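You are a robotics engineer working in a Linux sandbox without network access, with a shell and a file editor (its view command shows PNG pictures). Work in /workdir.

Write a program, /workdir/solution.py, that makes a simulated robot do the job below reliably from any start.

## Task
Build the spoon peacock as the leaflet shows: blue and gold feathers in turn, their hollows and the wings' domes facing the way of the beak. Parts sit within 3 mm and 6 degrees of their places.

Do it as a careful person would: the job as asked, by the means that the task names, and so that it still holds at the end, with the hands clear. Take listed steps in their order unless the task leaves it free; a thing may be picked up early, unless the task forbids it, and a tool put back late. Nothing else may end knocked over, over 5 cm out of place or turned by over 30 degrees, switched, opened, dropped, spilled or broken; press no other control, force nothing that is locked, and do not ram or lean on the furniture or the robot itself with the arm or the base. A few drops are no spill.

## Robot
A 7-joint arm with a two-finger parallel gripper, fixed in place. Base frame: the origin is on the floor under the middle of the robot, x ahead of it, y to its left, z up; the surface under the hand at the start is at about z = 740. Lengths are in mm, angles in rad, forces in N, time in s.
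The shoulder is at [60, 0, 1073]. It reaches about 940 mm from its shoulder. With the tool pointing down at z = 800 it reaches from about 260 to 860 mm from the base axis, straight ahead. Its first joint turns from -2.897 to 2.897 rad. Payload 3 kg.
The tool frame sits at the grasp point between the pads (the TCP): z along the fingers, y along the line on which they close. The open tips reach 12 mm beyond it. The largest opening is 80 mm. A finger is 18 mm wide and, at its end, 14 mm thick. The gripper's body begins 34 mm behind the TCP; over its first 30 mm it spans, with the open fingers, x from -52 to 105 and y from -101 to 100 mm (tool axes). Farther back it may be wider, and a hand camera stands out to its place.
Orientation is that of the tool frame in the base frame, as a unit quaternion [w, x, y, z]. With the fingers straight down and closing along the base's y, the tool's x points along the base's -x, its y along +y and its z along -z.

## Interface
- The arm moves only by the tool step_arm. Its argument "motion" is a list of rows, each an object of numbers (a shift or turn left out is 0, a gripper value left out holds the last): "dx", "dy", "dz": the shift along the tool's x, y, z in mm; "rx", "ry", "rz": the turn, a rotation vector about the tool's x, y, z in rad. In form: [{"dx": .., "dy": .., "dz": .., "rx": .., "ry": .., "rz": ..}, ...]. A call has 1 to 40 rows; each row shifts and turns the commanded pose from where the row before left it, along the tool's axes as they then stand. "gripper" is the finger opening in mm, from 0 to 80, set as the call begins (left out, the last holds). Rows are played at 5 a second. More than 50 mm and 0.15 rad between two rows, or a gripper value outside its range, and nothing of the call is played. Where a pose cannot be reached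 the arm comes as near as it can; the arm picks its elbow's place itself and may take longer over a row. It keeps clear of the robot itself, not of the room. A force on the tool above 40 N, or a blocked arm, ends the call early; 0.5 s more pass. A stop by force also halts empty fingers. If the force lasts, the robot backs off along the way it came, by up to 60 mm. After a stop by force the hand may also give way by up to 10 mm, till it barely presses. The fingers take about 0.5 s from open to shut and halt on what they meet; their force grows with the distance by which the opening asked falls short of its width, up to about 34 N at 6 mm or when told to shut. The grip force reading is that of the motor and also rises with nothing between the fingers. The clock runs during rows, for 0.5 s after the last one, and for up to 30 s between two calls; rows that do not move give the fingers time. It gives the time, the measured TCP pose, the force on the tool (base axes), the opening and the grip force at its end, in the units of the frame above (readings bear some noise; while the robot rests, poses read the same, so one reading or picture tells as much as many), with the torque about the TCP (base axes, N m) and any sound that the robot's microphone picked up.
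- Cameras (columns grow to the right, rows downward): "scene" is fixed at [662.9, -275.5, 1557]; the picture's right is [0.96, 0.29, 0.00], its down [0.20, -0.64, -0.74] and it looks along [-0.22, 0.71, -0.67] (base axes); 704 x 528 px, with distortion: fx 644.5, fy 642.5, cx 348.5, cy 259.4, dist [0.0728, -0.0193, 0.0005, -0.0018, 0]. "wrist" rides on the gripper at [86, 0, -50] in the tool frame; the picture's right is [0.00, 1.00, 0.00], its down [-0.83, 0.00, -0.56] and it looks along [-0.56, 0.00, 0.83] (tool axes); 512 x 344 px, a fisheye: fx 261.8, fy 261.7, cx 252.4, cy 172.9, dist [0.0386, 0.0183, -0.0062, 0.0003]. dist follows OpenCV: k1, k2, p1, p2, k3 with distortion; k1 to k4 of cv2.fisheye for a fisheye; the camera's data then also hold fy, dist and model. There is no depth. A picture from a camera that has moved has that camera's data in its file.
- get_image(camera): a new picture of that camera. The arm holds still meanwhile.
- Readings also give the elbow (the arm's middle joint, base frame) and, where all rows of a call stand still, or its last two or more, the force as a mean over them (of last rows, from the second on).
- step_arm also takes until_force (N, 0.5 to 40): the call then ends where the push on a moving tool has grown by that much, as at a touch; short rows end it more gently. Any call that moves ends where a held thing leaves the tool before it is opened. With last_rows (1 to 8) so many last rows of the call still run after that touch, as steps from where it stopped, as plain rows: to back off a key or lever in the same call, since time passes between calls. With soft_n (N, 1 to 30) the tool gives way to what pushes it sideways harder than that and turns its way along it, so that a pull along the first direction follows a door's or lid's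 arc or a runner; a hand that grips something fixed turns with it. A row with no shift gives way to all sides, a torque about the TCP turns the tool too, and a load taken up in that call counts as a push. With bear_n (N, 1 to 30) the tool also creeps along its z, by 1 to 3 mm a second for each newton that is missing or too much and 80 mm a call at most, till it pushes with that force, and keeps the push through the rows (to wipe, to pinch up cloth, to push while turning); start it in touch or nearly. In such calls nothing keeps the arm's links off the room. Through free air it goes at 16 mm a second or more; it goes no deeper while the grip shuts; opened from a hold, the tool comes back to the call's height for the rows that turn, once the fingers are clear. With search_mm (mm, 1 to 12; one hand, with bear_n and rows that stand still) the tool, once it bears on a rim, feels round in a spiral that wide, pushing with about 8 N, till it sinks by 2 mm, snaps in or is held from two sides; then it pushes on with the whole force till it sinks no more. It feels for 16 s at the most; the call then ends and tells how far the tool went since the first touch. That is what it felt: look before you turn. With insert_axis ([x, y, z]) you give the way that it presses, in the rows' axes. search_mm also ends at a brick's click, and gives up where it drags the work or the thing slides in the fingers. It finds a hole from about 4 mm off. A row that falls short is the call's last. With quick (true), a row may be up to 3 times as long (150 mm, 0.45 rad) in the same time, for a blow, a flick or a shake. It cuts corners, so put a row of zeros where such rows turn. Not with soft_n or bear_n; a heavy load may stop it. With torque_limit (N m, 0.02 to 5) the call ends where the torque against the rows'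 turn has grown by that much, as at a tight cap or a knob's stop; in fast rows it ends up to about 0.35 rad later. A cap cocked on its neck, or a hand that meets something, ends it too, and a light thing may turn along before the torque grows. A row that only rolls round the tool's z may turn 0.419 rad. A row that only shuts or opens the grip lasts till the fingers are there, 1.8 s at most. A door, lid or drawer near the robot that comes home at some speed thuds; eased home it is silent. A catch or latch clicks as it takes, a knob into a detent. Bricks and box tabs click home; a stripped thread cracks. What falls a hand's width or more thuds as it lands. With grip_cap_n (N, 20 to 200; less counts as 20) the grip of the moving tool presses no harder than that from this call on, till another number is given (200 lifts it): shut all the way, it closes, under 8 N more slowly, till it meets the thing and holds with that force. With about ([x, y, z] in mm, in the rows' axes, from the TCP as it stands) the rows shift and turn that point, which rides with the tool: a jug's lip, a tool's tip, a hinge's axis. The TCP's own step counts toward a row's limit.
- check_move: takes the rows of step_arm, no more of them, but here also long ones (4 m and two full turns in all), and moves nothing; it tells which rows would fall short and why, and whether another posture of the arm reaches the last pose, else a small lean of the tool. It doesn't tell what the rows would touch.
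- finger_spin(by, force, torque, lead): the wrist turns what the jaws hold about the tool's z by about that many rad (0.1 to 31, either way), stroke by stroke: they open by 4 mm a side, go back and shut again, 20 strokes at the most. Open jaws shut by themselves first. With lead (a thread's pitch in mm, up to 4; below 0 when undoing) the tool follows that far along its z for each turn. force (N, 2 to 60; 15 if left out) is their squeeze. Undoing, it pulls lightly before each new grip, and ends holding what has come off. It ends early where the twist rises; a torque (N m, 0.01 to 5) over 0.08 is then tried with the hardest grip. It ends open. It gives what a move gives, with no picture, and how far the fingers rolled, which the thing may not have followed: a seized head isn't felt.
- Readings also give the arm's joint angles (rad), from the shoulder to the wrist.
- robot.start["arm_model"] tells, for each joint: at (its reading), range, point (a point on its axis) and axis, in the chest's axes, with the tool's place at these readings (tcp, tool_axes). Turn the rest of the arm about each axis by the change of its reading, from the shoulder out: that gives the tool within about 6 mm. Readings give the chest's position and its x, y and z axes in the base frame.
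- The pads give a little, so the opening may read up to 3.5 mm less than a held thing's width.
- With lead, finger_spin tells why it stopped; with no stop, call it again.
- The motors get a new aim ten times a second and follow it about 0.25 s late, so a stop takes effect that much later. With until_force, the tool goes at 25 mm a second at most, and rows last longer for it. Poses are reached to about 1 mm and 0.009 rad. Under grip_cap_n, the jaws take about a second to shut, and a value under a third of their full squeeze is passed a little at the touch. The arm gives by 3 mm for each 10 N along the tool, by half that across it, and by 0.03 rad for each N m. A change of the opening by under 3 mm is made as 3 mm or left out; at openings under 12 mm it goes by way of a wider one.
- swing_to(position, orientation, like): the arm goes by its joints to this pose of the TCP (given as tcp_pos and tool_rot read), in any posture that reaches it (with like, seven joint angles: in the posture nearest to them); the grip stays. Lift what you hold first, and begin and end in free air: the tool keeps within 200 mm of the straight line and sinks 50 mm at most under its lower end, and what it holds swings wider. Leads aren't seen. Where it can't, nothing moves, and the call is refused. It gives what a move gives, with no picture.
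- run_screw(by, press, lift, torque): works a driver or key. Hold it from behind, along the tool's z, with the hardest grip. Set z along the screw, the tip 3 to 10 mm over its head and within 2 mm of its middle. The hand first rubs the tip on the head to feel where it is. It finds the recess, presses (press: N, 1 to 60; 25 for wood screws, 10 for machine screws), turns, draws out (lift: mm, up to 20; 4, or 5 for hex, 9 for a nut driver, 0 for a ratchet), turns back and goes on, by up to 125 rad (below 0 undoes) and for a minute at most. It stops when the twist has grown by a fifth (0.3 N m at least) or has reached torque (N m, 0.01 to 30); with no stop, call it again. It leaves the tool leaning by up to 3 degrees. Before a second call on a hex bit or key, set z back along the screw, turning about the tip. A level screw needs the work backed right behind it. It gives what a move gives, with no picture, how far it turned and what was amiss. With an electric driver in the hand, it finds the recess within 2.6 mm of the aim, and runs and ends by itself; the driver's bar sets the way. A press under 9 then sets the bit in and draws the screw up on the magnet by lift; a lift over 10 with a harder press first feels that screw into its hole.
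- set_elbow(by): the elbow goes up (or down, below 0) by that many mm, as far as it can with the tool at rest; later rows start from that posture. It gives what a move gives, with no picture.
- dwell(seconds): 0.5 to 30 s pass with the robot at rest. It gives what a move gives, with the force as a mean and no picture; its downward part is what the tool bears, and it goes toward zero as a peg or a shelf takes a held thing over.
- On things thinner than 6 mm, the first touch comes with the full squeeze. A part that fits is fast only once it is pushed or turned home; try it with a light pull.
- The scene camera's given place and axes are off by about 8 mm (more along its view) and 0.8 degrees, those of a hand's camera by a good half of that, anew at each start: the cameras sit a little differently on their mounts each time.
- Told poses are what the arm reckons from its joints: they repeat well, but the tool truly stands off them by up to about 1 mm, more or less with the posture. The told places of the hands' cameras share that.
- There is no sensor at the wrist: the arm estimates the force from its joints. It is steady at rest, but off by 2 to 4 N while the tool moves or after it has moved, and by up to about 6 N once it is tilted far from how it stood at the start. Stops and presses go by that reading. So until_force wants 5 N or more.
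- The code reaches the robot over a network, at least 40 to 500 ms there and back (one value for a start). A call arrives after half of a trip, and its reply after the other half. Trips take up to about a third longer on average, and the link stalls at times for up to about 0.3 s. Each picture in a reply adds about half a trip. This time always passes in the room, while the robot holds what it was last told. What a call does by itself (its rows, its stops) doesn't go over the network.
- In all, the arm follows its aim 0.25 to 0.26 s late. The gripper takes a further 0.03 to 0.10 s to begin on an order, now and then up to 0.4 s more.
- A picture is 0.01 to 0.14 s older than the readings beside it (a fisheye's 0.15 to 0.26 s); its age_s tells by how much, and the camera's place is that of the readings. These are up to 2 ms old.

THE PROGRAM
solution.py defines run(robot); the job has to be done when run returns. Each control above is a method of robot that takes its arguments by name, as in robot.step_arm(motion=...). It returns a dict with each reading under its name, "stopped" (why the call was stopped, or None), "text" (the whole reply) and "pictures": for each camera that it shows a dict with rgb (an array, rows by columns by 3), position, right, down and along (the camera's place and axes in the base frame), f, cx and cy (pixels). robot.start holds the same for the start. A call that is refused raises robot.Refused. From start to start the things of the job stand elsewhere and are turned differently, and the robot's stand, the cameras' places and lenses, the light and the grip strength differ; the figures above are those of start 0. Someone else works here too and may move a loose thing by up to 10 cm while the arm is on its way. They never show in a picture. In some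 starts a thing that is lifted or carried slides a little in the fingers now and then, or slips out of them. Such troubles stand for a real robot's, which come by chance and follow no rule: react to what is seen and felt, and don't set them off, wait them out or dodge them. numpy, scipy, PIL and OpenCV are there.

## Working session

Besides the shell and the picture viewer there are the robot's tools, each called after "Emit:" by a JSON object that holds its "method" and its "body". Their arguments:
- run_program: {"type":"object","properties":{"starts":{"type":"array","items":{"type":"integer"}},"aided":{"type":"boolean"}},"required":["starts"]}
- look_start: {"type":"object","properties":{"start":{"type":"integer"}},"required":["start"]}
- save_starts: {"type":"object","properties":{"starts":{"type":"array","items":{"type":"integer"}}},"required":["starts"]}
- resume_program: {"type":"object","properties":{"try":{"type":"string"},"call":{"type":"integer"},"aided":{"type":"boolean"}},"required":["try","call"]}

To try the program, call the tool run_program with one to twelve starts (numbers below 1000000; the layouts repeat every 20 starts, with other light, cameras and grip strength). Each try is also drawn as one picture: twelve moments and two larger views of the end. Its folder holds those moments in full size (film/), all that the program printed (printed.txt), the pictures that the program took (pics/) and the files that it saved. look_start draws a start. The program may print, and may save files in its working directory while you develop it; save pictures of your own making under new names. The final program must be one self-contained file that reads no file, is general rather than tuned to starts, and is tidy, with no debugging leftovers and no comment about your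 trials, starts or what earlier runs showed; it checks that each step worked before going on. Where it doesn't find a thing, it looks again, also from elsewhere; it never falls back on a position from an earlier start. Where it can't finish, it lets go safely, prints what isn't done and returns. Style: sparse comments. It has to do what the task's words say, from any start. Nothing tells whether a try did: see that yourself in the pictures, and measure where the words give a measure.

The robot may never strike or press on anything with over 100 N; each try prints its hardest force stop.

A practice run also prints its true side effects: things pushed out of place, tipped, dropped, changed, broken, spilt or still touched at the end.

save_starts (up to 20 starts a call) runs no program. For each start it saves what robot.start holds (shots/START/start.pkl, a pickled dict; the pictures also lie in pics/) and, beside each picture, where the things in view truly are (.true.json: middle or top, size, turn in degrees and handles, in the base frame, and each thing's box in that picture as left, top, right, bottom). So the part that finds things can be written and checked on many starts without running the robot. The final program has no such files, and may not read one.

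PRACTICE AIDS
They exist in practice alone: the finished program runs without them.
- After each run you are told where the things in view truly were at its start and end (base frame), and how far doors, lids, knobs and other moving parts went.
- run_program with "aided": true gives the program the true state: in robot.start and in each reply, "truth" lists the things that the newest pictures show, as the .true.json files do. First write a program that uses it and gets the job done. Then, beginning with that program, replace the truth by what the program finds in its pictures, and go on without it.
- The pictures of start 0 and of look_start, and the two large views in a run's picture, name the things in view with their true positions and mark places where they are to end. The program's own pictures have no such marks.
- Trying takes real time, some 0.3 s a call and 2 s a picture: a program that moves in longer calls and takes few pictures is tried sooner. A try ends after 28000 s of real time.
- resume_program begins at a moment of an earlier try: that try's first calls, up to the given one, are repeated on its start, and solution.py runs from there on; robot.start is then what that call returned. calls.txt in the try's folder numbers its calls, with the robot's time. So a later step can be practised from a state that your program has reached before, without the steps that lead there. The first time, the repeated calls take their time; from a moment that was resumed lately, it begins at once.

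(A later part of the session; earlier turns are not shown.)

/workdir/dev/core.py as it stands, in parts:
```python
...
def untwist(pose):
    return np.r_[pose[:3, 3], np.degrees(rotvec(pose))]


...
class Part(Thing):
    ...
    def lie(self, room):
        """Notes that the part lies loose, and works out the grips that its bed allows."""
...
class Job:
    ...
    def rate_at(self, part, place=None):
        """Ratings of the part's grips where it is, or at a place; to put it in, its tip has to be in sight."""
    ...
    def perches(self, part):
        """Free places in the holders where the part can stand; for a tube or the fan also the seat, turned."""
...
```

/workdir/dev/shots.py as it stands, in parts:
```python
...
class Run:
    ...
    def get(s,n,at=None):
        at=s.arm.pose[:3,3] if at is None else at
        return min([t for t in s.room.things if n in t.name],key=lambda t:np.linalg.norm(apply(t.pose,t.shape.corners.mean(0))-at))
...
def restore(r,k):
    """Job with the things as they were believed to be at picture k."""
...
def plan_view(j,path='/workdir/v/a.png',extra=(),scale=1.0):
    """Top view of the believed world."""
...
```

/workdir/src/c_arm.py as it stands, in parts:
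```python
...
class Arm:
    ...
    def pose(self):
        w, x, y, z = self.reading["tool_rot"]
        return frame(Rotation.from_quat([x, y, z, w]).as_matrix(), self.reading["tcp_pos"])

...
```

```bash
cd /workdir; sed -n 1,22p runs/030_start108/log.txt | cut -c1-230; ls runs/030_start108; sed -n 295,385p runs/030_start108/log.txt | cut -c1-200
```

```text
   0.0 c0 survey
  21.2 c15 calibrate
  54.5 c32 find neck 
  67.6 c38    lying 15 [561.8  93.6 744. ] 0.75 [-1.  -0.2  0.1] truth [310.7  35.1   7.9] off [ 2.8  0.4 -1.4] tilt 88 vs 87.1
  67.6 c38    [483.9 113.9 744.6  -8.   87.  -12.1] truth [310.7  35.1   7.9] off [ 2.8  0.4 -1.4] tilt 88 vs 87.1
  67.6 c38 set_plinth
  67.6 c38 take plinth 
 108.9 c42    fit [18] plinth 0.73 [ 0.3  0.5  0.   0.   0.  -0.1]
 110.7 c44    fit [18, 19] plinth 0.73 [ 0.   0.  -0.1  0.1  0.   0. ]
 115.0 c46    creep [-0.3  0.1 -0.1] [ 0.4 -0.4 -0. ]
 116.7 c47    open 29.8 err [ 0.1  0.  -0.   0.   0.1  0. ] q [ 0.5  0.7  0.2  1.7 -0.2  0.7 -2. ] F [ 0.1 -1.6  1.9]
 125.7 c52 study plinth
 136.9 c56 TROUBLE Moved the plinth is not where it was ['set_plinth', 'move_plinth', 'study', 'refit'] [587.4 399.4 870.6]
 136.9 c56 survey
 162.7 c71 set_plinth
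 162.7 c71 take plinth 
 184.3 c73    fit [29] plinth 0.62 [ 2.6  0.5 -0.7  0.1  0.  -0.1]
 186.1 c75    fit [29, 30] plinth 0.64 [-0.   0.  -0.4  0.1  0.1  0. ]
 190.4 c77    creep [-0.7 -0.7 -0.2] [ 0.5  0.2 -0.1]
 191.9 c78    open 29.8 err [ 0.5  0.  -0.1  0.   0.2 -0. ] q [ 0.3  0.8  0.4  1.7 -0.4  0.8 -2.6] F [ 0.  -0.7  1.3]
 199.6 c83 study plinth
 210.3 c87     study 0.61
calls.txt
film
film.png
log.txt
pics
printed.txt
route551.pkl
shots.pkl
solution.py
 776.7 c448 study wing
 785.5 c453     study 0.55
 785.5 c453    [-0.  -0.   1.3  3.3 -4.4 -1. ] truth [-47.4  -8.7 141.2] off [ 0.2  0.  -0.1] tilt 50 vs 49.2
 785.5 c453 plan neck 
 785.5 c453    grip 21 to rack [ 50. -40.   4.   0.   0. 180.]
 785.5 c453 take neck 
 793.1 c456    fit [150] neck 0.51 [-0.3  1.1 -1.   0.1  0.  -0.5]
 794.9 c458    fit [150, 151] neck 0.59 [ 0.3 -0.2  0.2 -0.5 -0.1 -3.1]
 799.1 c460    creep [ 0.2  0.3 -0.4] [ 0.  -0.4 -0.1]
 799.1 c461    ! stopped in row 5: the force on the tool changed by as much as was asked; the commanded pose now lies on the row's line, as far along as the tool got [] F [0.6, -0.5, 2.6] open 16.7
 803.3 c463    open 0.0 not 2.0548619216931776
 806.2 c465 TROUBLE Trouble the neck did not get between the fingers ['advance', 'pick', 'take2', 'take'] [571.7 127.7 787.5]
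 806.2 c465 find neck 
 816.1 c471    lying 152 [552.4 109.1 748.8] 0.69 [-1.  -0.1  0. ] truth [ 231.  -262.8   10.4] off [ 0.8  0.5 -1.1] tilt 88 vs 88.0
 816.1 c471    [483.2 112.4 744.7  -1.9  88.1  -9.1] truth [ 231.  -262.8   10.4] off [ 0.8  0.5 -1.1] tilt 88 vs 88.0
 816.1 c471 plan neck 
 816.1 c471    grip 21 to rack [ 50. -40.   4.   0.   0. 180.]
 816.1 c471 take neck 
 827.2 c473    fit [155] neck 0.54 [-0.3  2.  -0.5  0.4  0.1  0.3]
 828.9 c475    fit [155, 156] neck 0.52 [-0.1  0.4 -0.1  0.3  0.  -0.3]
 833.1 c477    creep [ 0.7 -0.6  0.1] [0.2 0.3 0.5]
 834.6 c478    open 0.8 err [ 0.1  0.   0.7  0.   0.  -0. ] q [0.1 0.8 0.1 1.7 0.1 1.4 0.3] F [ 2.1 -1.2  2.9]
 836.0 c479 inspect neck
 849.2 c486     fit_held 4.8
 849.2 c486    fit ['c'] neck 0.33 [ 0.  -0.   0.  -0.4 -0.   0.1]
 849.2 c486    fit ['c'] neck 0.20 [ 0.2  0.   0.1  0.  -0.2  0. ]
 849.2 c486    truth [-222.8  151.6  232.9] off [-2.2 -1.4 -3.2] tilt 8 vs 4.7 open 0.7 vs grip [-0.2  2.1  1.  -2.9 -1.5 -0.7]
 849.2 c486 plan neck 
 849.2 c486    grip 25 to rack [ 50. -40.   4.   0.   0. 180.]
 849.2 c486 insert neck  
 854.9 c488    fit [160] rack 0.48 [ 1.3 -0.8 -1.1  0.  -0.1 -0.1]
 854.9 c488     fit_held 4.99
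 854.9 c488 TROUBLE Trouble the neck seems to have slid in the fingers ['advance', 'insert'] [354.6 449.5 847.7]
 854.9 c488 inspect neck
 865.1 c495     fit_held 2.63
 865.1 c495    fit ['c'] neck 0.22 [-1.   0.2 -0.2  0.2  0.9  0.1]
 865.1 c495    truth [-213.6  134.2  187. ] off [-0.3 -2.1 -3.6] tilt 16 vs 12.2 open 0.7 vs grip [-0.1  2.2 -1.1 -4.5 -0.7 -0.2]
 865.1 c495 plan neck 
 865.1 c495    grip 25 to rack [ 50. -40.   4.   0.   0. 180.]
 865.1 c495 insert neck  
 870.7 c497    fit [164] rack 0.73 [ 0.2  0.1 -0.4  0.  -0.1 -0.1]
 873.6 c499    fit [164, 165] rack 0.81 [ 0.1  0.1 -0.3  0.  -0.1  0. ]
 880.6 c505    creep [ 0.2  0.8 -0.4] [0.9 0.2 0.3] [1.  0.2 0.2] [0.1 0.8 1. ] [ 0.6 -0.4  0.5] [ 0.6 -0.4  0.5]
 882.8 c507    fit [166] rack 0.79 [-0.   0.1 -0.   0.  -0.  -0. ]
 882.8 c507      at [ 0.  -0.5 13.1 -0.1 -0.5 -0.1] F [-0.6 -0.7 13.4]
 882.8 c508    ! stopped in row 3: the force on the tool changed by as much as was asked; the commanded pose now lies on the row's line, as far along as the tool got ['heard: thud'] F [-0.5, 0.3, 0.8]
 884.4 c508 TROUBLE Slipped the neck slipped out of the fingers ['advance', 'insert', 'push2', 'push', 'go', 'play'] [354.5 449.7 812.8]
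 884.4 c508 find neck 
 884.4 c508 study neck
 893.9 c513     study 0.12
 893.9 c513    [-0.  -0.1  0.5 -2.4  1.3 -0.1] truth [-263.4 -130.9   25.7] off [103.5  24.9 -27.9] tilt 84 vs 2.8
 920.3 c526    lying 172 [329.2 565.1 767.6] 0.89 [-1.   0.1  0.1] truth [-263.4 -130.9   25.7] off [ 1.5 -0.6 -1.1] tilt 84 vs 86.8
 920.3 c526    [261.  574.1 764.5   9.2  86.4   2.8] truth [-263.4 -130.9   25.7] off [ 1.5 -0.6 -1.1] tilt 84 vs 86.8
 920.3 c526 plan neck 
 920.3 c526    grip 18 to rack [  0. -40.   4.   0.   0. 180.]
 920.3 c526 take neck 
 931.5 c529    fit [175] neck 0.55 [-0.1  0.6  0.2  0.4 -0.   1.7]
 933.3 c531    fit [175, 176] neck 0.58 [-0.1 -0.1  0.3 -0.1  0.   2.8]
 938.5 c534    creep [ 0.1 -0.  -0.6] [0.6 0.2 1. ] [-0.3 -0.1  0.1]
 940.0 c535    open 1.1 err [-0.4  0.   0.4 -0.   0.1  0. ] q [0.7 0.8 0.3 1.7 0.5 0.9 0.5] F [-0.1 -1.5  1.9]
 941.4 c536 inspect neck
 951.7 c542     fit_held 0.47
 951.7 c542    fit ['c'] neck 0.09 [ 0.4  0.1  0.1  0.1 -0.4  0.1]
 951.7 c542    truth [-222.7  159.4  233.8] off [ 0.9  1.7 -4.5] tilt 16 vs 3.5 open 0.7 vs grip [-0.5  0.   0.4  0.1 -0.6 -0.3]
 951.7 c542 plan neck 
 951.7 c542    grip 23 to rack [  0. -40.   4.   0.   0. 180.]
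 951.7 c542 insert neck  
 958.1 c544    fit [180] rack 0.55 [ 2.1 -0.4 -1.1 -0.  -0.  -0.1]
 958.1 c544     fit_held 7.12
 958.1 c544 TROUBLE Trouble the neck seems to have slid in the fingers ['advance', 'insert'] [337.8 498.  844.7]
 958.1 c544 inspect neck
 968.5 c550     fit_held 7.08
 968.5 c550    fit ['c'] neck 0.38 [ 0.2  0.1  0.1  0.3 -0.1 -0.1]
 968.5 c550    fit ['c'] neck 0.36 [ 2.4 -0.1  0.6 -0.1 -2.4  0.2]
 968.5 c550    truth [-153.7  184.6  243.8] off [-0.8 -2.  -4.6] tilt 32 vs 14.6 open 0.7 vs grip [-1.5  0.2  1.  -6.4 -5.4  1.1]
 968.5 c550 plan neck 
 968.5 c550    grip 23 to rack [  0. -40.   4.   0.   0. 180.]
 968.5 c550 insert neck  
 974.7 c551 TROUBLE Slipped the neck slipped out of the fingers ['advance', 'insert', 'travel2', 'travel', 'play'] [338.3 494.8 843.5]
 974.7 c551 find neck 
 974.7 c551 study neck
 982.4 c555     study 0.18
 982.4 c555    [-0.  -0.1 -1.6  0.5 -2.8  0.2] truth [-175.1 -137.7  127.9] off [-24.6  -2.9  74.9] tilt 53 vs 2.9
1010.4 c568    lying 189 [604.5 466.3 747.6] 0.6 [-1.  -0.   0.1] truth [-76.   -7.4 240.2] off [-200.8   49.8  104.8] tilt 68 vs 86.2
1031.2 c574    lying 192 [612.9 483.1 775. ] 0.58 [-1.  -0.1  0. ] truth [-83.   10.5 240.1] off [-206.2   30.5   89. ] tilt 68 vs 88.1
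1048.5 c580    lying 195 [573.4 413.9 747.6] 0.57 [ 1.  -0.   0.1] truth [-57.7 -61.3 240.6] off [208.3  15.6 -12.7] tilt 69 vs 84.5
1067.2 c586    lying 198 [536.7 414.  774.7] 0.57 [1.  0.1 0.2] truth [-90.3 -96.9 168.7] off [140.7  65.2 -48.4] tilt 54 vs 80.9
1086.5 c592    lying 201 [327.3 514.4 747.6] 0.37 [ 1.  -0.   0.1] truth [-224.9 -163.6  110.9] off [  78.3 -115.6   18.2] tilt 69 vs 87.1
1107.9 c599    lying 204 [598.2 520.  747.6] 0.62 [-1.  -0.1  0. ] truth [-157.8   -1.   111. ] off [ -75.2  -47.3 -140.3] tilt 41 vs 87.5
1126.5 c605    lying 207 [617.9 469.6 775.1] 0.62 [-0.9 -0.2  0.3] truth [-118.8  -13.   211.1] off [-197.   -94.   -43.2] tilt 56 vs 70.6
1144.8 c611    lying 210 [604.1 288.6 747.6] 0.41 [-1.   0.2  0. ] truth [  41.8 -109.   141.1] off [-113.5   30.2  133.3] tilt 56 vs 89.8
```

```bash
cd /workdir; sed -n 385,440p runs/030_start108/log.txt | cut -c1-200; grep -h "   open" runs/030_start*/log.txt | awk '{print $4}' | sort -n | uniq -c | head -30; grep -h "open 0\.[0-9]" runs/02[4-9]*/log.txt runs/030*/log.txt | cut -c1-150 | head -50
```

```text
1144.8 c611    lying 210 [604.1 288.6 747.6] 0.41 [-1.   0.2  0. ] truth [  41.8 -109.   141.1] off [-113.5   30.2  133.3] tilt 56 vs 89.8
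1144.8 c611    [586.7 525.9 746.7  22.5  69.6 -49. ] truth [  41.8 -109.   141.1] off [ -61.7 -175.3   79.3] tilt 56 vs 70.6
1144.8 c611 plan neck 
1144.8 c611    grip none
1144.8 c611 take plinth 
1144.8 c612    ! None ['heard: thud'] F [-0.6, -3.0, 1.5] open 26.2
1160.0 c614    fit [213] plinth 0.75 [ 0.4  0.5  0.   0.  -0.  -0.2]
1165.9 c616    fit [213, 214] plinth 0.65 [ 0.6 -0.3  0.4  0.  -0.   0.1]
1170.1 c618    creep [ 0.4 -0.1 -0.4] [-0.4  0.   0.5]
1171.5 c619    open 12.5 err [ 0.4 -0.   0.7 -0.  -0.1  0. ] q [ 0.7  0.5 -0.   2.1  0.1  0.3 -0. ] F [ 0.8 -2.2  4.1]
1179.7 c624 study plinth
1186.5 c628     study 0.65
1186.5 c628     truth [-1.   0.1 40.9] off [-1.   0.1  0.9] tilt 0 vs 0.0
1186.5 c628 find neck 
1198.5 c634    lying 217 [629.4 476.4 770.5] 0.6 [-1.  -0.   0.1] truth [ 27.3 -62.5  11. ] off [  29.1 -105.    34.2] tilt 89 vs 85.0
1219.2 c640    lying 220 [566.8 415.2 774.8] 0.53 [-0.9  0.   0.4] truth [ 27.3 -62.5  11. ] off [  26.1 -114.3   31.7] tilt 89 vs 68.4
1251.2 c652    lying 226 [502.7 303.9 747.6] 0.77 [ 1.  -0.1  0. ] truth [ 27.3 -62.5  11. ] off [ 1.5  0.4 -0.7] tilt 89 vs 87.7
1251.2 c652    [464.8 363.2 745.8  84.7 -57.3  91.9] truth [ 27.3 -62.5  11. ] off [ 1.5  0.4 -0.7] tilt 89 vs 87.7
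1251.2 c652 plan neck 
1251.2 c652    grip 10 to body [  0.  -21.9  53.    0.    0.    0. ]
1251.2 c652 take neck 
1263.1 c655    fit [229] neck 0.55 [-0.3 -1.3  0.5 -0.4  0.1  1.8]
1264.9 c657    fit [229, 230] neck 0.55 [-0.2  0.1  0.3  0.1  0.   1.6]
1269.3 c659    creep [0.1 0.2 0.1] [0.3 0.5 0.1]
1270.7 c660    open 5.9 err [ 0.2  0.   0.1  0.  -0.3  0. ] q [ 0.4  0.6 -0.1  2.1  1.3  0.9  0.3] F [-0.1 -1.3  1. ]
1272.1 c661 inspect neck
1288.0 c668     fit_held 2.79
1288.0 c668    fit ['c'] neck 0.59 [ 0.9  0.  -0.1  0.  -0.5 -0. ]
1288.0 c668    truth [-102.7  242.3  202.8] off [-0.  -0.3 -0.4] tilt 15 vs 13.4 open 5.9 vs grip [ 0.3  0.4  0.2  0.9  1.5 -0.6]
1288.0 c668 plan neck 
1288.0 c668    grip 23 to body [  0.  -21.9  53.    0.    0.    0. ]
1288.0 c668 insert neck  
1296.2 c670    fit [234] plinth 0.04 [-0.5  1.2  0.1  0.  -0.  -0.6] body 0.54 [ 0.1  0.1  0.1  1.1 -0.5 -0.1]
1296.2 c670     fit_held 0.81
1298.5 c672    fit [234, 235] plinth 0.12 [-0.2  0.4  0.1  0.   0.   0.3] body 0.56 [-0.1  0.2  0.1  1.6  0.7  0.1]
1301.5 c674    creep [-0.1 -0.2  0.9] [-0.4 -0.1 -0.1]
1303.8 c676    fit [236] plinth 0.25 [3.9 0.3 0.1 0.  0.  0.9] body 0.45 [-0.1  0.2  0.3  1.9  0.9  0.7]
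1303.8 c676      at [-4.4  0.2 10.2 -0.3 -0.1 -1.4] F [1.7 0.6 1.4]
1306.0 c678    fit [237] plinth 0.40 [-0.2 -0.6 -0.1  0.   0.  -0.4] body 0.41 [-0.   0.2 -0.2  1.4  0.2 -0.3]
1306.0 c678      at [-3.2  0.5  0.4  0.2  0.8 -0. ] F [ 1.4 -1.6  7.8]
1310.2 c681    [0. 0. 0. 0. 0. 0.] q [ 0.3  0.3  0.1  1.9  0.7  1.3 -2.2] F [ 0.2 -1.1  0.2]
1310.2 c681 study neck
1318.8 c685     study 0.4
1318.8 c685    [ 0.   0.   0.3  2.2  0.3 -1.3] truth [ -0.1 -53.  166.8] off [ 0.2 -1.7  0.4] tilt 2 vs 2.3
1318.8 c685 set_plinth
1318.8 c685 study plinth
1329.2 c689     study 0.6
1329.2 c689     truth [-1.2 -0.9 41.5] off [-1.2 -0.9  1.5] tilt 0 vs 0.2
1329.2 c689    [523.6 386.9 738.5   0.2  -0.1 -45.2]
1329.2 c689 plan crest 
1329.2 c689    grip 3 to neck [ 0.  -4.  88.5  0.   0.   0. ]
1329.2 c689 take crest 
1337.0 c692    fit [242] block 0.68 [-1.6  1.   0.8  0.   0.   0.2] crest 0.61 [-0.1  0.1  0.  -1.2  0.3  0. ]
1339.2 c694    fit [242, 243] block 0.75 [ 0.1  0.2  0.5  0.1  0.1 -0. ] crest 0.69 [-0.1  0.1 -0.  -1.1  0.3  0.1]
1343.4 c696    creep [-0.1 -0.2 -0.1] [ 0.1 -0.6 -0.1]
1344.8 c697    open 4.0 err [ 0.2  0.  -0.1 -0.  -0.3  0. ] q [ 0.6  0.8 -0.3  1.8  0.4  0.7  0.9] F [-1.3 -1.7  1.3]
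      1 0.0
      1 0.8
      1 1.1
      3 3.9
      6 4.0
      2 4.1
      1 4.2
      1 5.5
      6 5.7
      3 5.8
      4 5.9
      4 6.0
     28 6.1
     34 6.2
     14 6.3
      1 7.4
      2 7.5
      6 7.6
      2 7.7
      1 8.0
      1 10.9
      4 11.0
      6 11.1
      5 11.2
      3 11.3
      3 11.4
      3 11.7
      3 11.8
      1 11.9
      3 12.0
 852.1 c473    ! stopped in row 22: the held thing left the tool; the commanded pose is now the measured one ['heard: thud'] F [0.3, 0.5, -0.7] open 0
 858.1 c474    ! None ['heard: thud'] F [1.8, 1.1, -1.6] open 0.0
 953.0 c514    ! stopped in row 29: the held thing left the tool; the commanded pose is now the measured one ['heard: thud'] F [-0.4, 0.7, -2.9] open 
 455.5 c288    ! stopped in row 4: the held thing left the tool; the commanded pose is now the measured one [] F [0.0, -0.1, 2.1] open 0.0
 499.6 c311    ! stopped in row 8: the held thing left the tool; the commanded pose is now the measured one ['heard: thud'] F [0.4, 1.1, -0.6] open 0.
1183.9 c581    ! stopped in row 18: the held thing left the tool; the commanded pose is now the measured one ['heard: thud'] F [1.5, 0.1, 0.1] open 0.
1189.0 c582    ! None ['heard: thud, thud'] F [2.0, -1.6, -0.5] open 0.0
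 684.4 c396    ! stopped in row 33: the held thing left the tool; the commanded pose is now the measured one ['heard: thud'] F [0.7, -0.6, -3.3] open 
1193.4 c694    ! stopped in row 5: the held thing left the tool; the commanded pose is now the measured one [] F [-0.4, -2.1, -1.7] open 0.0
1037.3 c508    ! stopped in row 13: the held thing left the tool; the commanded pose is now the measured one ['heard: thud, thud, thud, thud'] F [-2.6
1041.2 c509    ! None ['heard: thud'] F [0.9, -1.7, 2.6] open 0.0
1144.4 c547    ! None ["out of reach, approached as far as the arm can: row 1 (row 1: the arm would meet the robot's body; short by 20.0 mm and 0.035 
1147.1 c548    ! None ["out of reach, approached as far as the arm can: row 1 (row 1: the arm would meet the robot's body; short by 43.0 mm and 0.035 
1148.4 c549    ! None ["out of reach, approached as far as the arm can: row 1 (row 1: the arm would meet the robot's body; short by 43.0 mm and 0.052 
1149.6 c550    ! None ["out of reach, approached as far as the arm can: row 1 (row 1: the arm would meet the robot's body; short by 41.0 mm and 0.052 
1150.8 c551    ! None ["out of reach, approached as far as the arm can: row 1 (row 1: the arm would meet the robot's body; short by 41.0 mm and 0.052 
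1152.0 c552    ! None ["out of reach, approached as far as the arm can: row 1 (row 1: the arm would meet the robot's body; short by 41.0 mm and 0.052 
1153.2 c553    ! None ["out of reach, approached as far as the arm can: row 1 (row 1: the arm would meet the robot's body; short by 42.0 mm and 0.052 
1154.4 c554    ! None ["out of reach, approached as far as the arm can: row 1 (row 1: the arm would meet the robot's body; short by 42.0 mm and 0.052 
1155.6 c555    ! None ["out of reach, approached as far as the arm can: row 1 (row 1: the arm would meet the robot's body; short by 42.0 mm and 0.052 
1156.8 c556    ! None ["out of reach, approached as far as the arm can: row 1 (row 1: the arm would meet the robot's body; short by 38.0 mm and 0.052 
1158.0 c557    ! None ["out of reach, approached as far as the arm can: row 1 (row 1: the arm would meet the robot's body; short by 38.0 mm and 0.052 
1159.3 c558    ! None ["out of reach, approached as far as the arm can: row 1 (row 1: the arm would meet the robot's body; short by 38.0 mm and 0.052 
1160.6 c559    ! None ["out of reach, approached as far as the arm can: row 7 (row 7: the arm would meet the robot's body; short by 37.0 mm and 0.052 
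1364.7 c639    ! None ["out of reach, approached as far as the arm can: row 1 (row 1: the arm would meet the robot's body; short by 21.0 mm and 0.105 
1366.7 c640    ! None ["out of reach, approached as far as the arm can: row 1 (row 1: the arm would meet the robot's body; short by 24.0 mm and 0.122 
1367.9 c641    ! None ["out of reach, approached as far as the arm can: row 1 (row 1: the arm would meet the robot's body; short by 24.0 mm and 0.122 
1453.2 c673    ! None ["out of reach, approached as far as the arm can: row 2 (row 2: the arm would meet the robot's body; short by 31.0 mm and 0.052 
1457.0 c674    ! None ["out of reach, approached as far as the arm can: row 1 (row 1: the arm would meet the robot's body; short by 44.0 mm and 0.052 
1458.2 c675    ! None ["out of reach, approached as far as the arm can: row 1 (row 1: the arm would meet the robot's body; short by 44.0 mm and 0.052 
1459.4 c676    ! None ["out of reach, approached as far as the arm can: row 1 (row 1: the arm would meet the robot's body; short by 41.0 mm and 0.052 
1460.6 c677    ! None ["out of reach, approached as far as the arm can: row 1 (row 1: the arm would meet the robot's body; short by 41.0 mm and 0.052 
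1461.8 c678    ! None ["out of reach, approached as far as the arm can: row 1 (row 1: the arm would meet the robot's body; short by 41.0 mm and 0.052 
1463.1 c679    ! None ["out of reach, approached as far as the arm can: row 1 (row 1: the arm would meet the robot's body; short by 42.0 mm and 0.052 
1464.3 c680    ! None ["out of reach, approached as far as the arm can: row 1 (row 1: the arm would meet the robot's body; short by 42.0 mm and 0.052 
1465.5 c681    ! None ["out of reach, approached as far as the arm can: row 1 (row 1: the arm would meet the robot's body; short by 42.0 mm and 0.052 
1466.7 c682    ! None ["out of reach, approached as far as the arm can: row 1 (row 1: the arm would meet the robot's body; short by 38.0 mm and 0.052 
1468.0 c683    ! None ["out of reach, approached as far as the arm can: row 1 (row 1: the arm would meet the robot's body; short by 38.0 mm and 0.052 
1469.4 c684    ! None ["out of reach, approached as far as the arm can: row 1 (row 1: the arm would meet the robot's body; short by 38.0 mm and 0.052 
1655.0 c755    ! None ["out of reach, approached as far as the arm can: row 6 (row 6: the arm would meet the robot's body; short by 22.0 mm and 0.105 
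1661.0 c756    ! None ["out of reach, approached as far as the arm can: row 1 (row 1: the arm would meet the robot's body; short by 23.0 mm and 0.105 
1662.2 c757    ! None ["out of reach, approached as far as the arm can: row 1 (row 1: the arm would meet the robot's body; short by 23.0 mm and 0.105 
1974.0 c875    ! None ["out of reach, approached as far as the arm can: row 1 (row 1: the arm would meet the robot's body; short by 22.0 mm and 0.122 
1976.0 c876    ! None ["out of reach, approached as far as the arm can: row 1 (row 1: the arm would meet the robot's body; short by 24.0 mm and 0.122 
1977.2 c877    ! None ["out of reach, approached as far as the arm can: row 1 (row 1: the arm would meet the robot's body; short by 24.0 mm and 0.122 
1980.5 c880    ! None ["out of reach, approached as far as the arm can: row 3 (row 3: the arm would meet the robot's body; short by 17.0 mm and 0.105 
2087.5 c918    ! None ["out of reach, approached as far as the arm can: row 2 (row 2: the arm would meet the robot's body; short by 41.0 mm and 0.07 r
2091.0 c919    ! None ["out of reach, approached as far as the arm can: row 1 (row 1: the arm would meet the robot's body; short by 43.0 mm and 0.052 
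2092.2 c920    ! None ["out of reach, approached as far as the arm can: row 1 (row 1: the arm would meet the robot's body; short by 43.0 mm and 0.052 
2093.5 c921    ! None ["out of reach, approached as far as the arm can: row 1 (row 1: the arm would meet the robot's body; short by 44.0 mm and 0.052 
```

```bash
cd /workdir; sed -n 540,556p runs/030_start108/calls.txt | cut -c1-300; sed -n 44,58p runs/030_start108/calls.txt | cut -c1-300; cat dev/t62.py
```

```text
540 950.4 s get_image
541 951.7 s step_arm
542 951.8 s get_image
543 958.1 s step_arm
544 958.2 s get_image
545 965.7 s step_arm
546 965.9 s get_image
547 967.0 s step_arm
548 967.2 s get_image
549 968.5 s step_arm
550 968.7 s get_image
551 974.7 s step_arm
552 979.0 s step_arm
553 979.2 s get_image
554 982.4 s step_arm
555 982.6 s get_image
556 985.6 s step_arm
44 110.8 s get_image
45 113.3 s step_arm
46 115.0 s step_arm
47 116.7 s step_arm
48 118.2 s step_arm
49 121.0 s step_arm
50 122.6 s step_arm
51 124.5 s step_arm
52 125.7 s step_arm
53 133.1 s step_arm
54 133.2 s get_image
55 136.9 s step_arm
56 137.0 s get_image
57 139.9 s step_arm
58 143.4 s step_arm
from shots import *
import pickle,sys
cases={(c[0],c[1]):c for c in pickle.load(open('lyings.pkl','rb'))}; ims=[]
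for a in sys.argv[1:]:
    s,k=a.split(':'); k=int(k); r=Run(s); j=restore(r,k); c=cases[(s,k)]; spot=np.r_[c[3][:2],760]
    ims+=[label(crop(j.eye,r.pic(i),[],spot,85,2,1.3),a) for i in (k,k+1,k+2)]
sheet(ims,3,'../v/a.png')
```

```bash
cd /workdir/dev; cat shots.py | head -70; python - <<'E'
from shots import *
r=Run('030_start108')
for k in (18,19,20,21,22,28,29,31):
    s=r.shots[k]; P=[p for n,p,h in s['things'] if n=='plinth'][0]; T=[x for x in s['truth'] if 'plinth' in x['name']]
    print(k,untwist(P).round(1),[(x['centre'],x.get('turn'),x.get('yaw'),x['tilt']) for x in T],s['opening'])
E
cd ..; grep -h -A12 "take neck" runs/02[4-9]*/log.txt runs/030*/log.txt | grep -E "   open" | awk '{print $4}' | sort -n | uniq -c
```

```text
from fake import *
import glob
class Run:
    def __init__(s,n):
        d=glob.glob(f'/workdir/runs/{n}*')[0]; f=open(d+'/shots.pkl','rb'); s.start=pickle.load(f); s.shots=[]
        while True:
            try: s.shots.append(pickle.load(f))
            except EOFError: break
        s.room,s.arm,s.eye=setup(s.start)
    def pic(s,k):
        p=s.shots[k]; P=Picture(p['data'],p['tool'],p['opening']); P.n=k; return P
    def scene(s,k):
        p=s.shots[k]; s.arm.reading=p['read']; s.eye.mount=p['mount']; s.room.things[:]=[]
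        for n,P,held in p['things']:
            t=Thing(n,S[n.split()[-1]],None,P)
            if held: t.rest_on(s.arm); s.held=t
            s.room.things.append(t)
    def get(s,n,at=None):
        at=s.arm.pose[:3,3] if at is None else at
        return min([t for t in s.room.things if n in t.name],key=lambda t:np.linalg.norm(apply(t.pose,t.shape.corners.mean(0))-at))
def crop(eye,p,things,centre,half=45,k=4,gain=1.3):
    im=draw(eye,p,things,k,gain); u,v=(p.project(apply(inv(p.tool@eye.mount),centre))*k).astype(int)
    im=cv2.copyMakeBorder(im,*[half*k*2]*4,cv2.BORDER_CONSTANT); u+=half*k*2; v+=half*k*2
    return im[v-half*k:v+half*k,u-half*k:u+half*k]
def comp(r,k,n=3):
    d=dict(r.shots[k]['data']); d['rgb']=np.max([r.shots[k+i]['data']['rgb'] for i in range(n)],axis=0); return Picture(d,r.shots[k]['tool'],r.shots[k]['opening'])
def restore(r,k):
    """Job with the things as they were believed to be at picture k."""
    rb=R(); rb.start=r.start; j=Job(rb); p=r.shots[k]; j.arm.reading=p['read']; j.arm.aim=j.arm.pose; j.eye.mount=p['mount']; j.eye.doubt=0
    pool=[j.block,j.rack,j.plinth,j.leaflet]+list(j.parts)
    for n,P,held in p['things']:
        t=next(t for t in pool if t.name==n); pool.remove(t); t.parent=None; t.local=P; j.room.things.append(t)
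        if held: t.rest_on(j.arm); j.arm.held=t
    j.room.stakes=[c for b in (j.block,j.rack,j.plinth) for c in apply(b.pose,b.shape.corners[:8])]+list(apply(j.leaflet.pose,[(-210,0,0),(210,0,0)]))
    for t in j.parts:
        if t.parent is None and t.place is not None and t in j.room.things:
            for pl in [q.seat for q in j.parts if q.kind==t.kind]+j.perches(j.neck)+[q.home for q in j.parts if q.home]+[t.place]:
                if np.linalg.norm((pl.pose-t.pose)[:3,3])<5 and pl.pose[:3,0]@t.pose[:3,0]>0: t.place=pl; t.rest_on(pl.owner); t.rest=t.local; break
    return j
def plan_view(j,path='/workdir/v/a.png',extra=(),scale=1.0):
    """Top view of the believed world."""
    pts=[apply(t.pose,t.shape.skin) for t in j.room.things]; allp=np.vstack(pts); lo=allp.min(0)-40; hi=allp.max(0)+40
    im=np.full((int((hi[0]-lo[0])*scale),int((hi[1]-lo[1])*scale),3),255,np.uint8)
    for P,c in [(p,None) for p in pts]+[(np.atleast_2d(e),(0,0,255)) for e in extra]:
        for p in P[np.argsort(P[:,2])]:
            h=np.clip((p[2]-740)/200,0,1); cv2.circle(im,(int((hi[1]-p[1])*scale),int((hi[0]-p[0])*scale)),1,c or (int(200*(1-h)),int(150*h+40),int(255*h*.5)),-1)
    cv2.imwrite(path,im); return im
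18 [ 598.3  405.8  739.4    0.1   -0.1 -108.5] [([598.0, 406.0, 780.0], None, -108.0, 0)] 50.0
19 [ 598.7  405.4  739.5    0.2   -0.1 -108.6] [([598.0, 406.0, 780.0], None, -108.0, 0)] 50.0
20 [599.2 426.9 739.4   0.    0.  -46.3] [([601.0, 421.0, 780.0], None, -67.0, 0)] 50.2
21 [599.2 426.9 739.4   0.    0.  -46.3] [([601.0, 421.0, 780.0], None, -67.0, 0)] 50.2
22 [596.6 424.  739.4  -0.   -0.  -48.9] [([601.0, 421.0, 780.0], None, -67.0, 0)] 50.2
28 [596.6 424.  739.4  -0.   -0.  -48.9] [([601.0, 421.0, 780.0], None, -67.0, 0)] 50.2
29 [599.8 423.1 740.1   0.    0.  -67.2] [([601.0, 421.0, 780.0], None, -67.0, 0)] 50.2
31 [580.5 443.9 740.1   0.    0.  -44.6] [([580.0, 443.0, 780.0], None, -49.0, 0)] 49.7
      1 0.0
      1 0.8
      1 0.9
      1 1.1
      2 1.5
      1 1.7
      1 2.9
      1 3.0
      1 3.2
      2 5.5
      2 5.6
     14 5.7
     16 5.8
     10 5.9
      7 6.0
      5 11.7
      9 11.8
      4 11.9
     10 12.0
```

```bash
cd /workdir/dev; python - <<'E'
from shots import *
np.set_printoptions(precision=2,suppress=True,linewidth=200)
r=Run('030_start108'); j=restore(r,149); p=j.neck; p.lie(j.room)
here=j.rate_at(p); direct=j.rate_at(p,p.seat); per=np.max([j.rate_at(p,pl) for pl in j.perches(p)],axis=0)
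for k,g in enumerate(p.grips): print(k,g.pose[:3,3],round(g.width,1),g.cost,g.low,'down',g.pose[:3,2],round(here[k],2),round(direct[k],2),round(per[k],2))
plan_view(j)
E
cd ..; for f in $(grep -l "take neck" runs/02[6-9]*/log.txt runs/030*/log.txt); do grep -A70 -E "   open [0-3]\.[0-9] err" $f | grep -v "fit\|creep" | grep -B1 -A14 "inspect neck" | grep -E "open [0-3]\.|TROUBLE|study neck" | head -6 | cut -c1-170 | sed "s|^|${f:5:12} |"; done
```

```text
0 [  0.  -4. 100.] 12.5 0.0 False down [-0.    0.5  -0.87] 0.0 0.47 1.0
1 [  0.  -4. 100.] 12.5 0.25 False down [-0.    0.34 -0.94] 0.0 0.89 0.89
2 [  0.  -4. 100.] 12.5 0.25 False down [-0.    0.64 -0.77] 0.0 0.22 0.89
3 [  0.  -4. 100.] 12.5 0.75 False down [-0. -0. -1.] 0.0 0.73 0.73
4 [  0.  -4. 100.] 12.5 0.75 False down [ 0. -0. -1.] 0.0 0.73 0.73
5 [-7.58 -4.   99.39] 6.9 0.0 False down [ 1.    0.   -0.05] 0.55 0.0 0.0
6 [-10.64  -4.   101.59] 6.9 0.0 False down [ 0.66  0.   -0.75] 0.0 0.0 1.0
7 [-7.58 -4.   99.39] 6.9 0.0 False down [ 1.    0.   -0.05] 0.55 0.0 0.0
8 [-10.28  -4.   103.08] 6.9 0.0 False down [0.93 0.   0.38] 0.0 0.0 0.0
9 [-10.88  -4.    99.66] 6.9 0.0 False down [0.82 0.   0.57] 0.0 0.0 0.0
10 [-10.85  -4.    97.53] 6.9 0.0 False down [0.73 0.   0.68] 0.0 0.0 0.0
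11 [-12.52   0.    10.65] 2.0 0.5 True down [ 1.    0.   -0.05] 0.44 0.0 0.0
12 [-15.59   0.     7.26] 2.0 0.5 True down [ 0.88  0.   -0.47] 0.44 0.0 0.0
13 [-15.83   0.    10.72] 2.0 0.5 True down [ 0.76  0.   -0.66] 0.44 0.0 0.0
14 [-12.52   0.    10.65] 2.0 0.5 True down [ 1.    0.   -0.05] 0.44 0.0 0.0
15 [-15.23   0.    14.33] 2.0 0.5 True down [0.93 0.   0.38] 0.44 0.0 0.0
16 [-15.82   0.    10.92] 2.0 0.5 True down [0.82 0.   0.57] 0.4 0.0 0.0
17 [-15.8    0.     8.78] 2.0 0.5 True down [0.73 0.   0.68] 0.35 0.0 0.0
18 [-11.26   3.65  57.58] 3.3 1.0 True down [ 1.    0.   -0.05] 0.37 0.0 0.0
19 [-14.33   3.74  54.2 ] 3.0 1.0 True down [ 0.88  0.   -0.47] 0.37 0.0 0.0
20 [-14.57   4.24  57.66] 2.1 1.0 True down [ 0.76  0.   -0.66] 0.37 0.0 0.59
21 [-14.32   4.24  59.78] 2.1 1.0 True down [ 0.66  0.   -0.75] 0.37 0.0 0.67
22 [-11.26   3.65  57.58] 3.3 1.0 True down [ 1.    0.   -0.05] 0.37 0.0 0.54
23 [-13.97   3.02  61.27] 4.6 1.0 True down [0.93 0.   0.38] 0.0 0.0 0.0
24 [-14.56   4.14  57.85] 2.3 1.0 True down [0.82 0.   0.57] 0.0 0.0 0.0
25 [-14.53   4.34  55.72] 2.0 1.0 True down [0.73 0.   0.68] 0.0 0.0 0.0
028_start43/ 1938.2 c941    open 3.2 err [-0.1  0.   0.3 -0.   0.3 -0. ] q [ 0.5  0.7  0.4  2.  -0.5  0.6 -1.7] F [-0.2  0.3  1. ]
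028_start43/ 1953.3 c949    truth [-198.8  173.8  196.9] off [-1.2  0.4 -0.4] tilt 88 vs 87.7 open 3.2 vs grip [-0.1 -0.4  0.5 -0.3 -1.3 -0.2]
028_start43/ 1982.4 c965 study neck
029_start62/ 1322.7 c664    open 0.9 err [-0.5  0.   0.4  0.   0.1  0. ] q [ 0.1  0.5 -0.   2.4  0.2  1.1  0.2] F [3.7 0.9 0.4]
029_start62/ 1327.5 c668 TROUBLE Slipped the neck slipped out of the fingers ['advance', 'inspect', 'travel2', 'travel2', 'travel', 'play2', 'grip', 'play2', 'play'] [364.9  28.1 824.
029_start62/ 1395.2 c709 study neck
029_start62/ 1468.2 c747    open 3.0 err [-0.   0.  -0.1 -0.   0.2 -0. ] q [-0.2  0.5  0.   2.5 -0.1  0.   1.6] F [ 2.5  0.7 -0.1]
029_start62/ 1479.4 c754    truth [ 67.7 110.4 192.5] off [-0.4 -0.4 -0.7] tilt 89 vs 88.6 open 3.0 vs grip [ 0.2  0.1 -0.  -1.4  0.  -0.2]
029_start62/ 1493.8 c762    ! stopped in row 6: the force on the tool changed by as much as was asked; the commanded pose now lies on the row's line, as far along as the tool got [] F
029_start66/ 1888.5 c812    open 2.9 err [ 0.4  0.  -0.6  0.   0.   0. ] q [0.4 0.5 0.2 2.3 0.4 0.2 0. ] F [-0.8  0.1 -1.3]
029_start66/ 1899.0 c819    truth [ 44.7 108.1 196.1] off [ 0.9 -0.7  0. ] tilt 88 vs 88.7 open 2.9 vs grip [ 0.1  0.2 -0.9  1.8 -1.   0.6]
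029_start66/ 1929.3 c837 study neck
030_start108  834.6 c478    open 0.8 err [ 0.1  0.   0.7  0.   0.  -0. ] q [0.1 0.8 0.1 1.7 0.1 1.4 0.3] F [ 2.1 -1.2  2.9]
030_start108  849.2 c486    truth [-222.8  151.6  232.9] off [-2.2 -1.4 -3.2] tilt 8 vs 4.7 open 0.7 vs grip [-0.2  2.1  1.  -2.9 -1.5 -0.7]
030_start108  854.9 c488 TROUBLE Trouble the neck seems to have slid in the fingers ['advance', 'insert'] [354.6 449.5 847.7]
030_start108  865.1 c495    truth [-213.6  134.2  187. ] off [-0.3 -2.1 -3.6] tilt 16 vs 12.2 open 0.7 vs grip [-0.1  2.2 -1.1 -4.5 -0.7 -0.2]
030_start108  882.8 c508    ! stopped in row 3: the force on the tool changed by as much as was asked; the commanded pose now lies on the row's line, as far along as the tool got ['he
030_start108  884.4 c508 TROUBLE Slipped the neck slipped out of the fingers ['advance', 'insert', 'push2', 'push', 'go', 'play'] [354.5 449.7 812.8]
```

```bash
cd /workdir; sed -n 338,372p runs/030_start105/log.txt | cut -c1-210 | grep -v "creep"; echo; sed -n 303,360p runs/030_start107/log.txt | cut -c1-210 | grep -v creep
```

```text
 770.2 c472    [0. 0. 0. 0. 0. 0.] q [ 0.1  0.3  0.1  2.2  0.8  1.  -2.4] F [0.2 0.4 0.1]
 770.2 c472 study neck
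 778.5 c476     study 0.43
 778.5 c476    [-0.1 -0.   0.9  3.8 -0.3 -0.3] truth [-308.2 -181.7   55.8] off [-0.2 -0.5 -1.2] tilt 3 vs 3.8
 778.5 c476 plan neck 
 778.5 c476    grip 1 to body [  0.  -21.9  53.    0.    0.    0. ]
 778.5 c476 take neck 
 785.5 c479    fit [161] rack 0.85 [ 0.8  0.2 -0.   0.   0.   0.2] neck 0.51 [-0.1  0.1 -0.1  0.8  0.  -1.3]
 787.1 c481    fit [161, 162] rack 0.84 [-0.2  0.1  0.1  0.1  0.  -0.1] neck 0.49 [-0.4 -0.1  0.   0.   0.3 -1.5]
 792.5 c484    open 11.7 err [ 0.1  0.  -0.   0.  -0.2 -0. ] q [ 0.3  0.5  0.1  2.  -0.1  1.1 -3.1] F [-0.3  2.6  0.7]
 794.6 c486    fit [163] rack 0.81 [ 0.1  0.2 -0.   0.  -0.  -0.1]
 794.6 c486 insert neck  
 809.3 c489    fit [164] plinth 0.74 [ 0.2 -0.3  0.  -0.  -0.   0.1] body 0.53 [ 0.   0.1  0.  -0.4  0.   0.4]
 809.3 c489     fit_held 3.99
 811.4 c491    fit [164, 165] plinth 0.77 [ 0.  -0.1 -0.  -0.  -0.   0.1] body 0.56 [-0.   0.  -0.1 -0.8 -0.   0.4]
 817.9 c498    ! stopped in row 8: the force on the tool changed by as much as was asked; the commanded pose now lies on the row's line, as far along as the tool got [] F [2.2, 0.6, 0.2] open 11.5
 820.2 c499    fit [166] plinth 0.69 [-0.2  0.3  0.2  0.  -0.  -0.1] body 0.59 [-0.2  0.  -0.  -0.6  0.2 -0. ]
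 820.2 c499      at [-0.2  0.5 19.9  0.1 -0.1  0.4] F [-1.3  1.8  0.2]
 820.2 c499 withdraw neck 
 822.2 c500 TROUBLE Trouble the neck did not go in ['advance', 'insert'] [ 549.5 -118.6 1001.8]
 822.2 c500 inspect neck
 828.6 c506     fit_held 4.72
 828.6 c506    fit ['c'] neck 0.65 [ 0.  -0.   0.   0.2  0.  -0.2]
 828.6 c506    fit ['c'] neck 0.67 [-0.  -0.1 -0.  -0.   0.   0. ]
 828.6 c506    truth [-46.2 163.1 264.3] off [ 1.3 -1.5 -1.1] tilt 6 vs 6.8 open 11.5 vs grip [-0.2  0.7  4.1  0.5  2.1  0.7]
 828.6 c506 plan neck 
 828.6 c506    grip 5 to body [  0.  -21.9  53.    0.    0.    0. ]
 828.6 c506 insert neck  
 833.1 c508    fit [170] plinth 0.72 [ 0.1  0.  -0.1 -0.   0.  -0.3] body 0.56 [-0.  -0.1 -0.1 -0.8 -0.   0.1]
 835.0 c510    fit [170, 171] plinth 0.74 [ 0.  -0.  -0.1 -0.  -0.   0.2] body 0.58 [-0.1  0.  -0.2 -0.7  0.1 -0. ]
 839.8 c514    fit [172] plinth 0.74 [ 0.1 -0.4  0.1 -0.  -0.   0.1] body 0.53 [-0.2  0.3  0.1 -0.7  0.1 -0.1]
 839.8 c514      at [ 0.1  0.  10.4 -0.3 -0.4  0. ] F [-0.6 -0.9 -1.4]

 773.6 c432    fit [144] neck 0.56 [-0.2  1.  -1.3  0.5  0.   1.2]
 775.3 c434    fit [144, 145] neck 0.55 [-0.2 -0.3  0.1 -0.2  0.1  0.4]
 781.0 c437    open 6.0 err [-0.1  0.   0.   0.  -0.   0. ] q [ 1.2  0.9  0.   1.5 -1.   1.1 -0.7] F [ 2.1  0.9 -0.1]
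 782.4 c438 inspect neck
 793.8 c444     fit_held 0.64
 793.8 c444    fit ['c'] neck 0.67 [ 0.2 -0.   0.  -0.  -0.1 -0. ]
 793.8 c444    truth [-255.7  164.5  192.3] off [-0.6  0.3 -0.8] tilt 3 vs 3.5 open 6.0 vs grip [-0.5  0.4 -0.3 -0.6 -0.1 -0.9]
 793.8 c444 plan neck 
 793.8 c444    grip 25 to rack [-50. -40.   4.   0.   0. 180.]
 793.8 c444 insert neck  
 802.7 c447    fit [149] rack 0.84 [-0.7  0.2  0.1  0.   0.   0. ]
 802.7 c447     fit_held 0.75
 804.9 c449    fit [149, 150] rack 0.85 [-0.1 -0.1 -0.   0.   0.  -0. ]
 807.6 c452    ! stopped in row 7: the force on the tool changed by as much as was asked; the commanded pose now lies on the row's line, as far along as the tool got [] F [1.2, 2.4, 0.2] open 5.7
 809.7 c453    fit [151] rack 0.81 [-0.4 -0.2 -0.   0.   0.  -0.1]
 809.7 c453      at [-1.  -0.9 17.9 -0.2 -0.1  0.1] F [ 0.4 -2.6  0.2]
 809.7 c453 withdraw neck 
 811.8 c454 TROUBLE Trouble the neck did not go in ['advance', 'insert'] [360.1 580.6 890.1]
 811.8 c454 inspect neck
 821.0 c460     fit_held 2.45
 821.0 c460    fit ['c'] neck 0.76 [ 0.1 -0.   0.  -0.  -0.  -0. ]
 821.0 c460    truth [-210.   216.4  251. ] off [-1.8  0.4 -0.4] tilt 5 vs 4.3 open 5.7 vs grip [-0.8  0.4  2.9 -1.5 -1.3 -1. ]
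 821.0 c460 plan neck 
 821.0 c460    grip 25 to rack [-50. -40.   4.   0.   0. 180.]
 821.0 c460 insert neck  
 828.1 c462    fit [155] rack 0.85 [ 0.7  0.  -0.   0.  -0.   0.1]
 830.0 c464    fit [155, 156] rack 0.83 [-0.3 -0.1  0.1  0.   0.  -0. ]
 835.0 c468    fit [157] rack 0.81 [-0.7 -0.2 -0.2  0.   0.   0. ]
 835.0 c468      at [-0.3  0.1 10.1  0.3  0.1 -0.3] F [ 1.8 -1.9  0.2]
 836.7 c470    fit [158] rack 0.80 [ 0.1  0.1 -0.   0.   0.  -0. ]
 836.7 c470      at [-0.3  0.1  3.   0.3  0.2 -0.3] F [ 0.5 -1.6 -0.7]
 840.9 c473    [0. 0. 0. 0. 0. 0.] q [ 0.5  0.6  0.4  1.8  0.6  0.9 -2. ] F [ 0.1  2.2 -1.3]
 840.9 c473 study neck
 848.9 c477     study 0.49
 848.9 c477    [ 0.3 -0.3  0.6  4.   0.7  0.7] truth [-305.2  -85.2   54.5] off [ 1.2 -0.5 -0.6] tilt 3 vs 3.9
 848.9 c477 plan neck 
 848.9 c477    grip 1 to body [  0.  -21.9  53.    0.    0.    0. ]
 848.9 c477 take neck 
 855.7 c480    fit [161] rack 0.80 [-0.5 -0.1  0.8 -0.  -0.   0.1] neck 0.47 [ 0.2 -0.1 -0.  -0.8 -0.7  1.4]
 857.4 c482    fit [161, 162] rack 0.86 [ 0.1  0.1  0.2 -0.   0.  -0. ] neck 0.50 [ 0.4 -0.1  0.  -0.7 -0.8  1.3]
 863.1 c485    open 12.0 err [-0.  0. -0.  0. -0. -0.] q [ 0.8  0.9  0.4  1.3 -0.3  1.4 -2.9] F [1.5 2.  1.6]
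 865.3 c487    fit [163] rack 0.88 [-0.  -0.2  0.  -0.   0.  -0. ]
 865.3 c487 insert neck  
 879.2 c490    fit [164] plinth 0.73 [ 0.5 -0.4 -0.3 -0.   0.  -0.1] body 0.57 [ 0.   0.2  0.1  0.1 -0.1 -0.3]
 879.2 c490     fit_held 0.82
 881.5 c492    fit [164, 165] plinth 0.77 [-0.2  0.2 -0.5 -0.   0.   0.1] body 0.56 [ 0.1  0.2 -0.   0.2 -0.2 -0.5]
 891.1 c500    fit [166] plinth 0.78 [-0.3  0.2 -0.1  0.   0.   0.2] body 0.60 [ 0.1 -0.1 -0.3  0.7 -0.3 -0.4]
 891.1 c500      at [-0.8  1.6 17.8 -0.3  0.1 -0.1] F [-1.4  0.3 12.5]
 891.1 c500 withdraw neck 
 893.2 c501 TROUBLE Trouble the neck did not go in ['advance', 'insert'] [524.8 338.3 991. ]
 893.2 c501 inspect neck
 901.2 c507     fit_held 0.5
 901.2 c507    fit ['c'] neck 0.65 [ 0.  -0.1 -0.  -0.1 -0.  -0. ]
```

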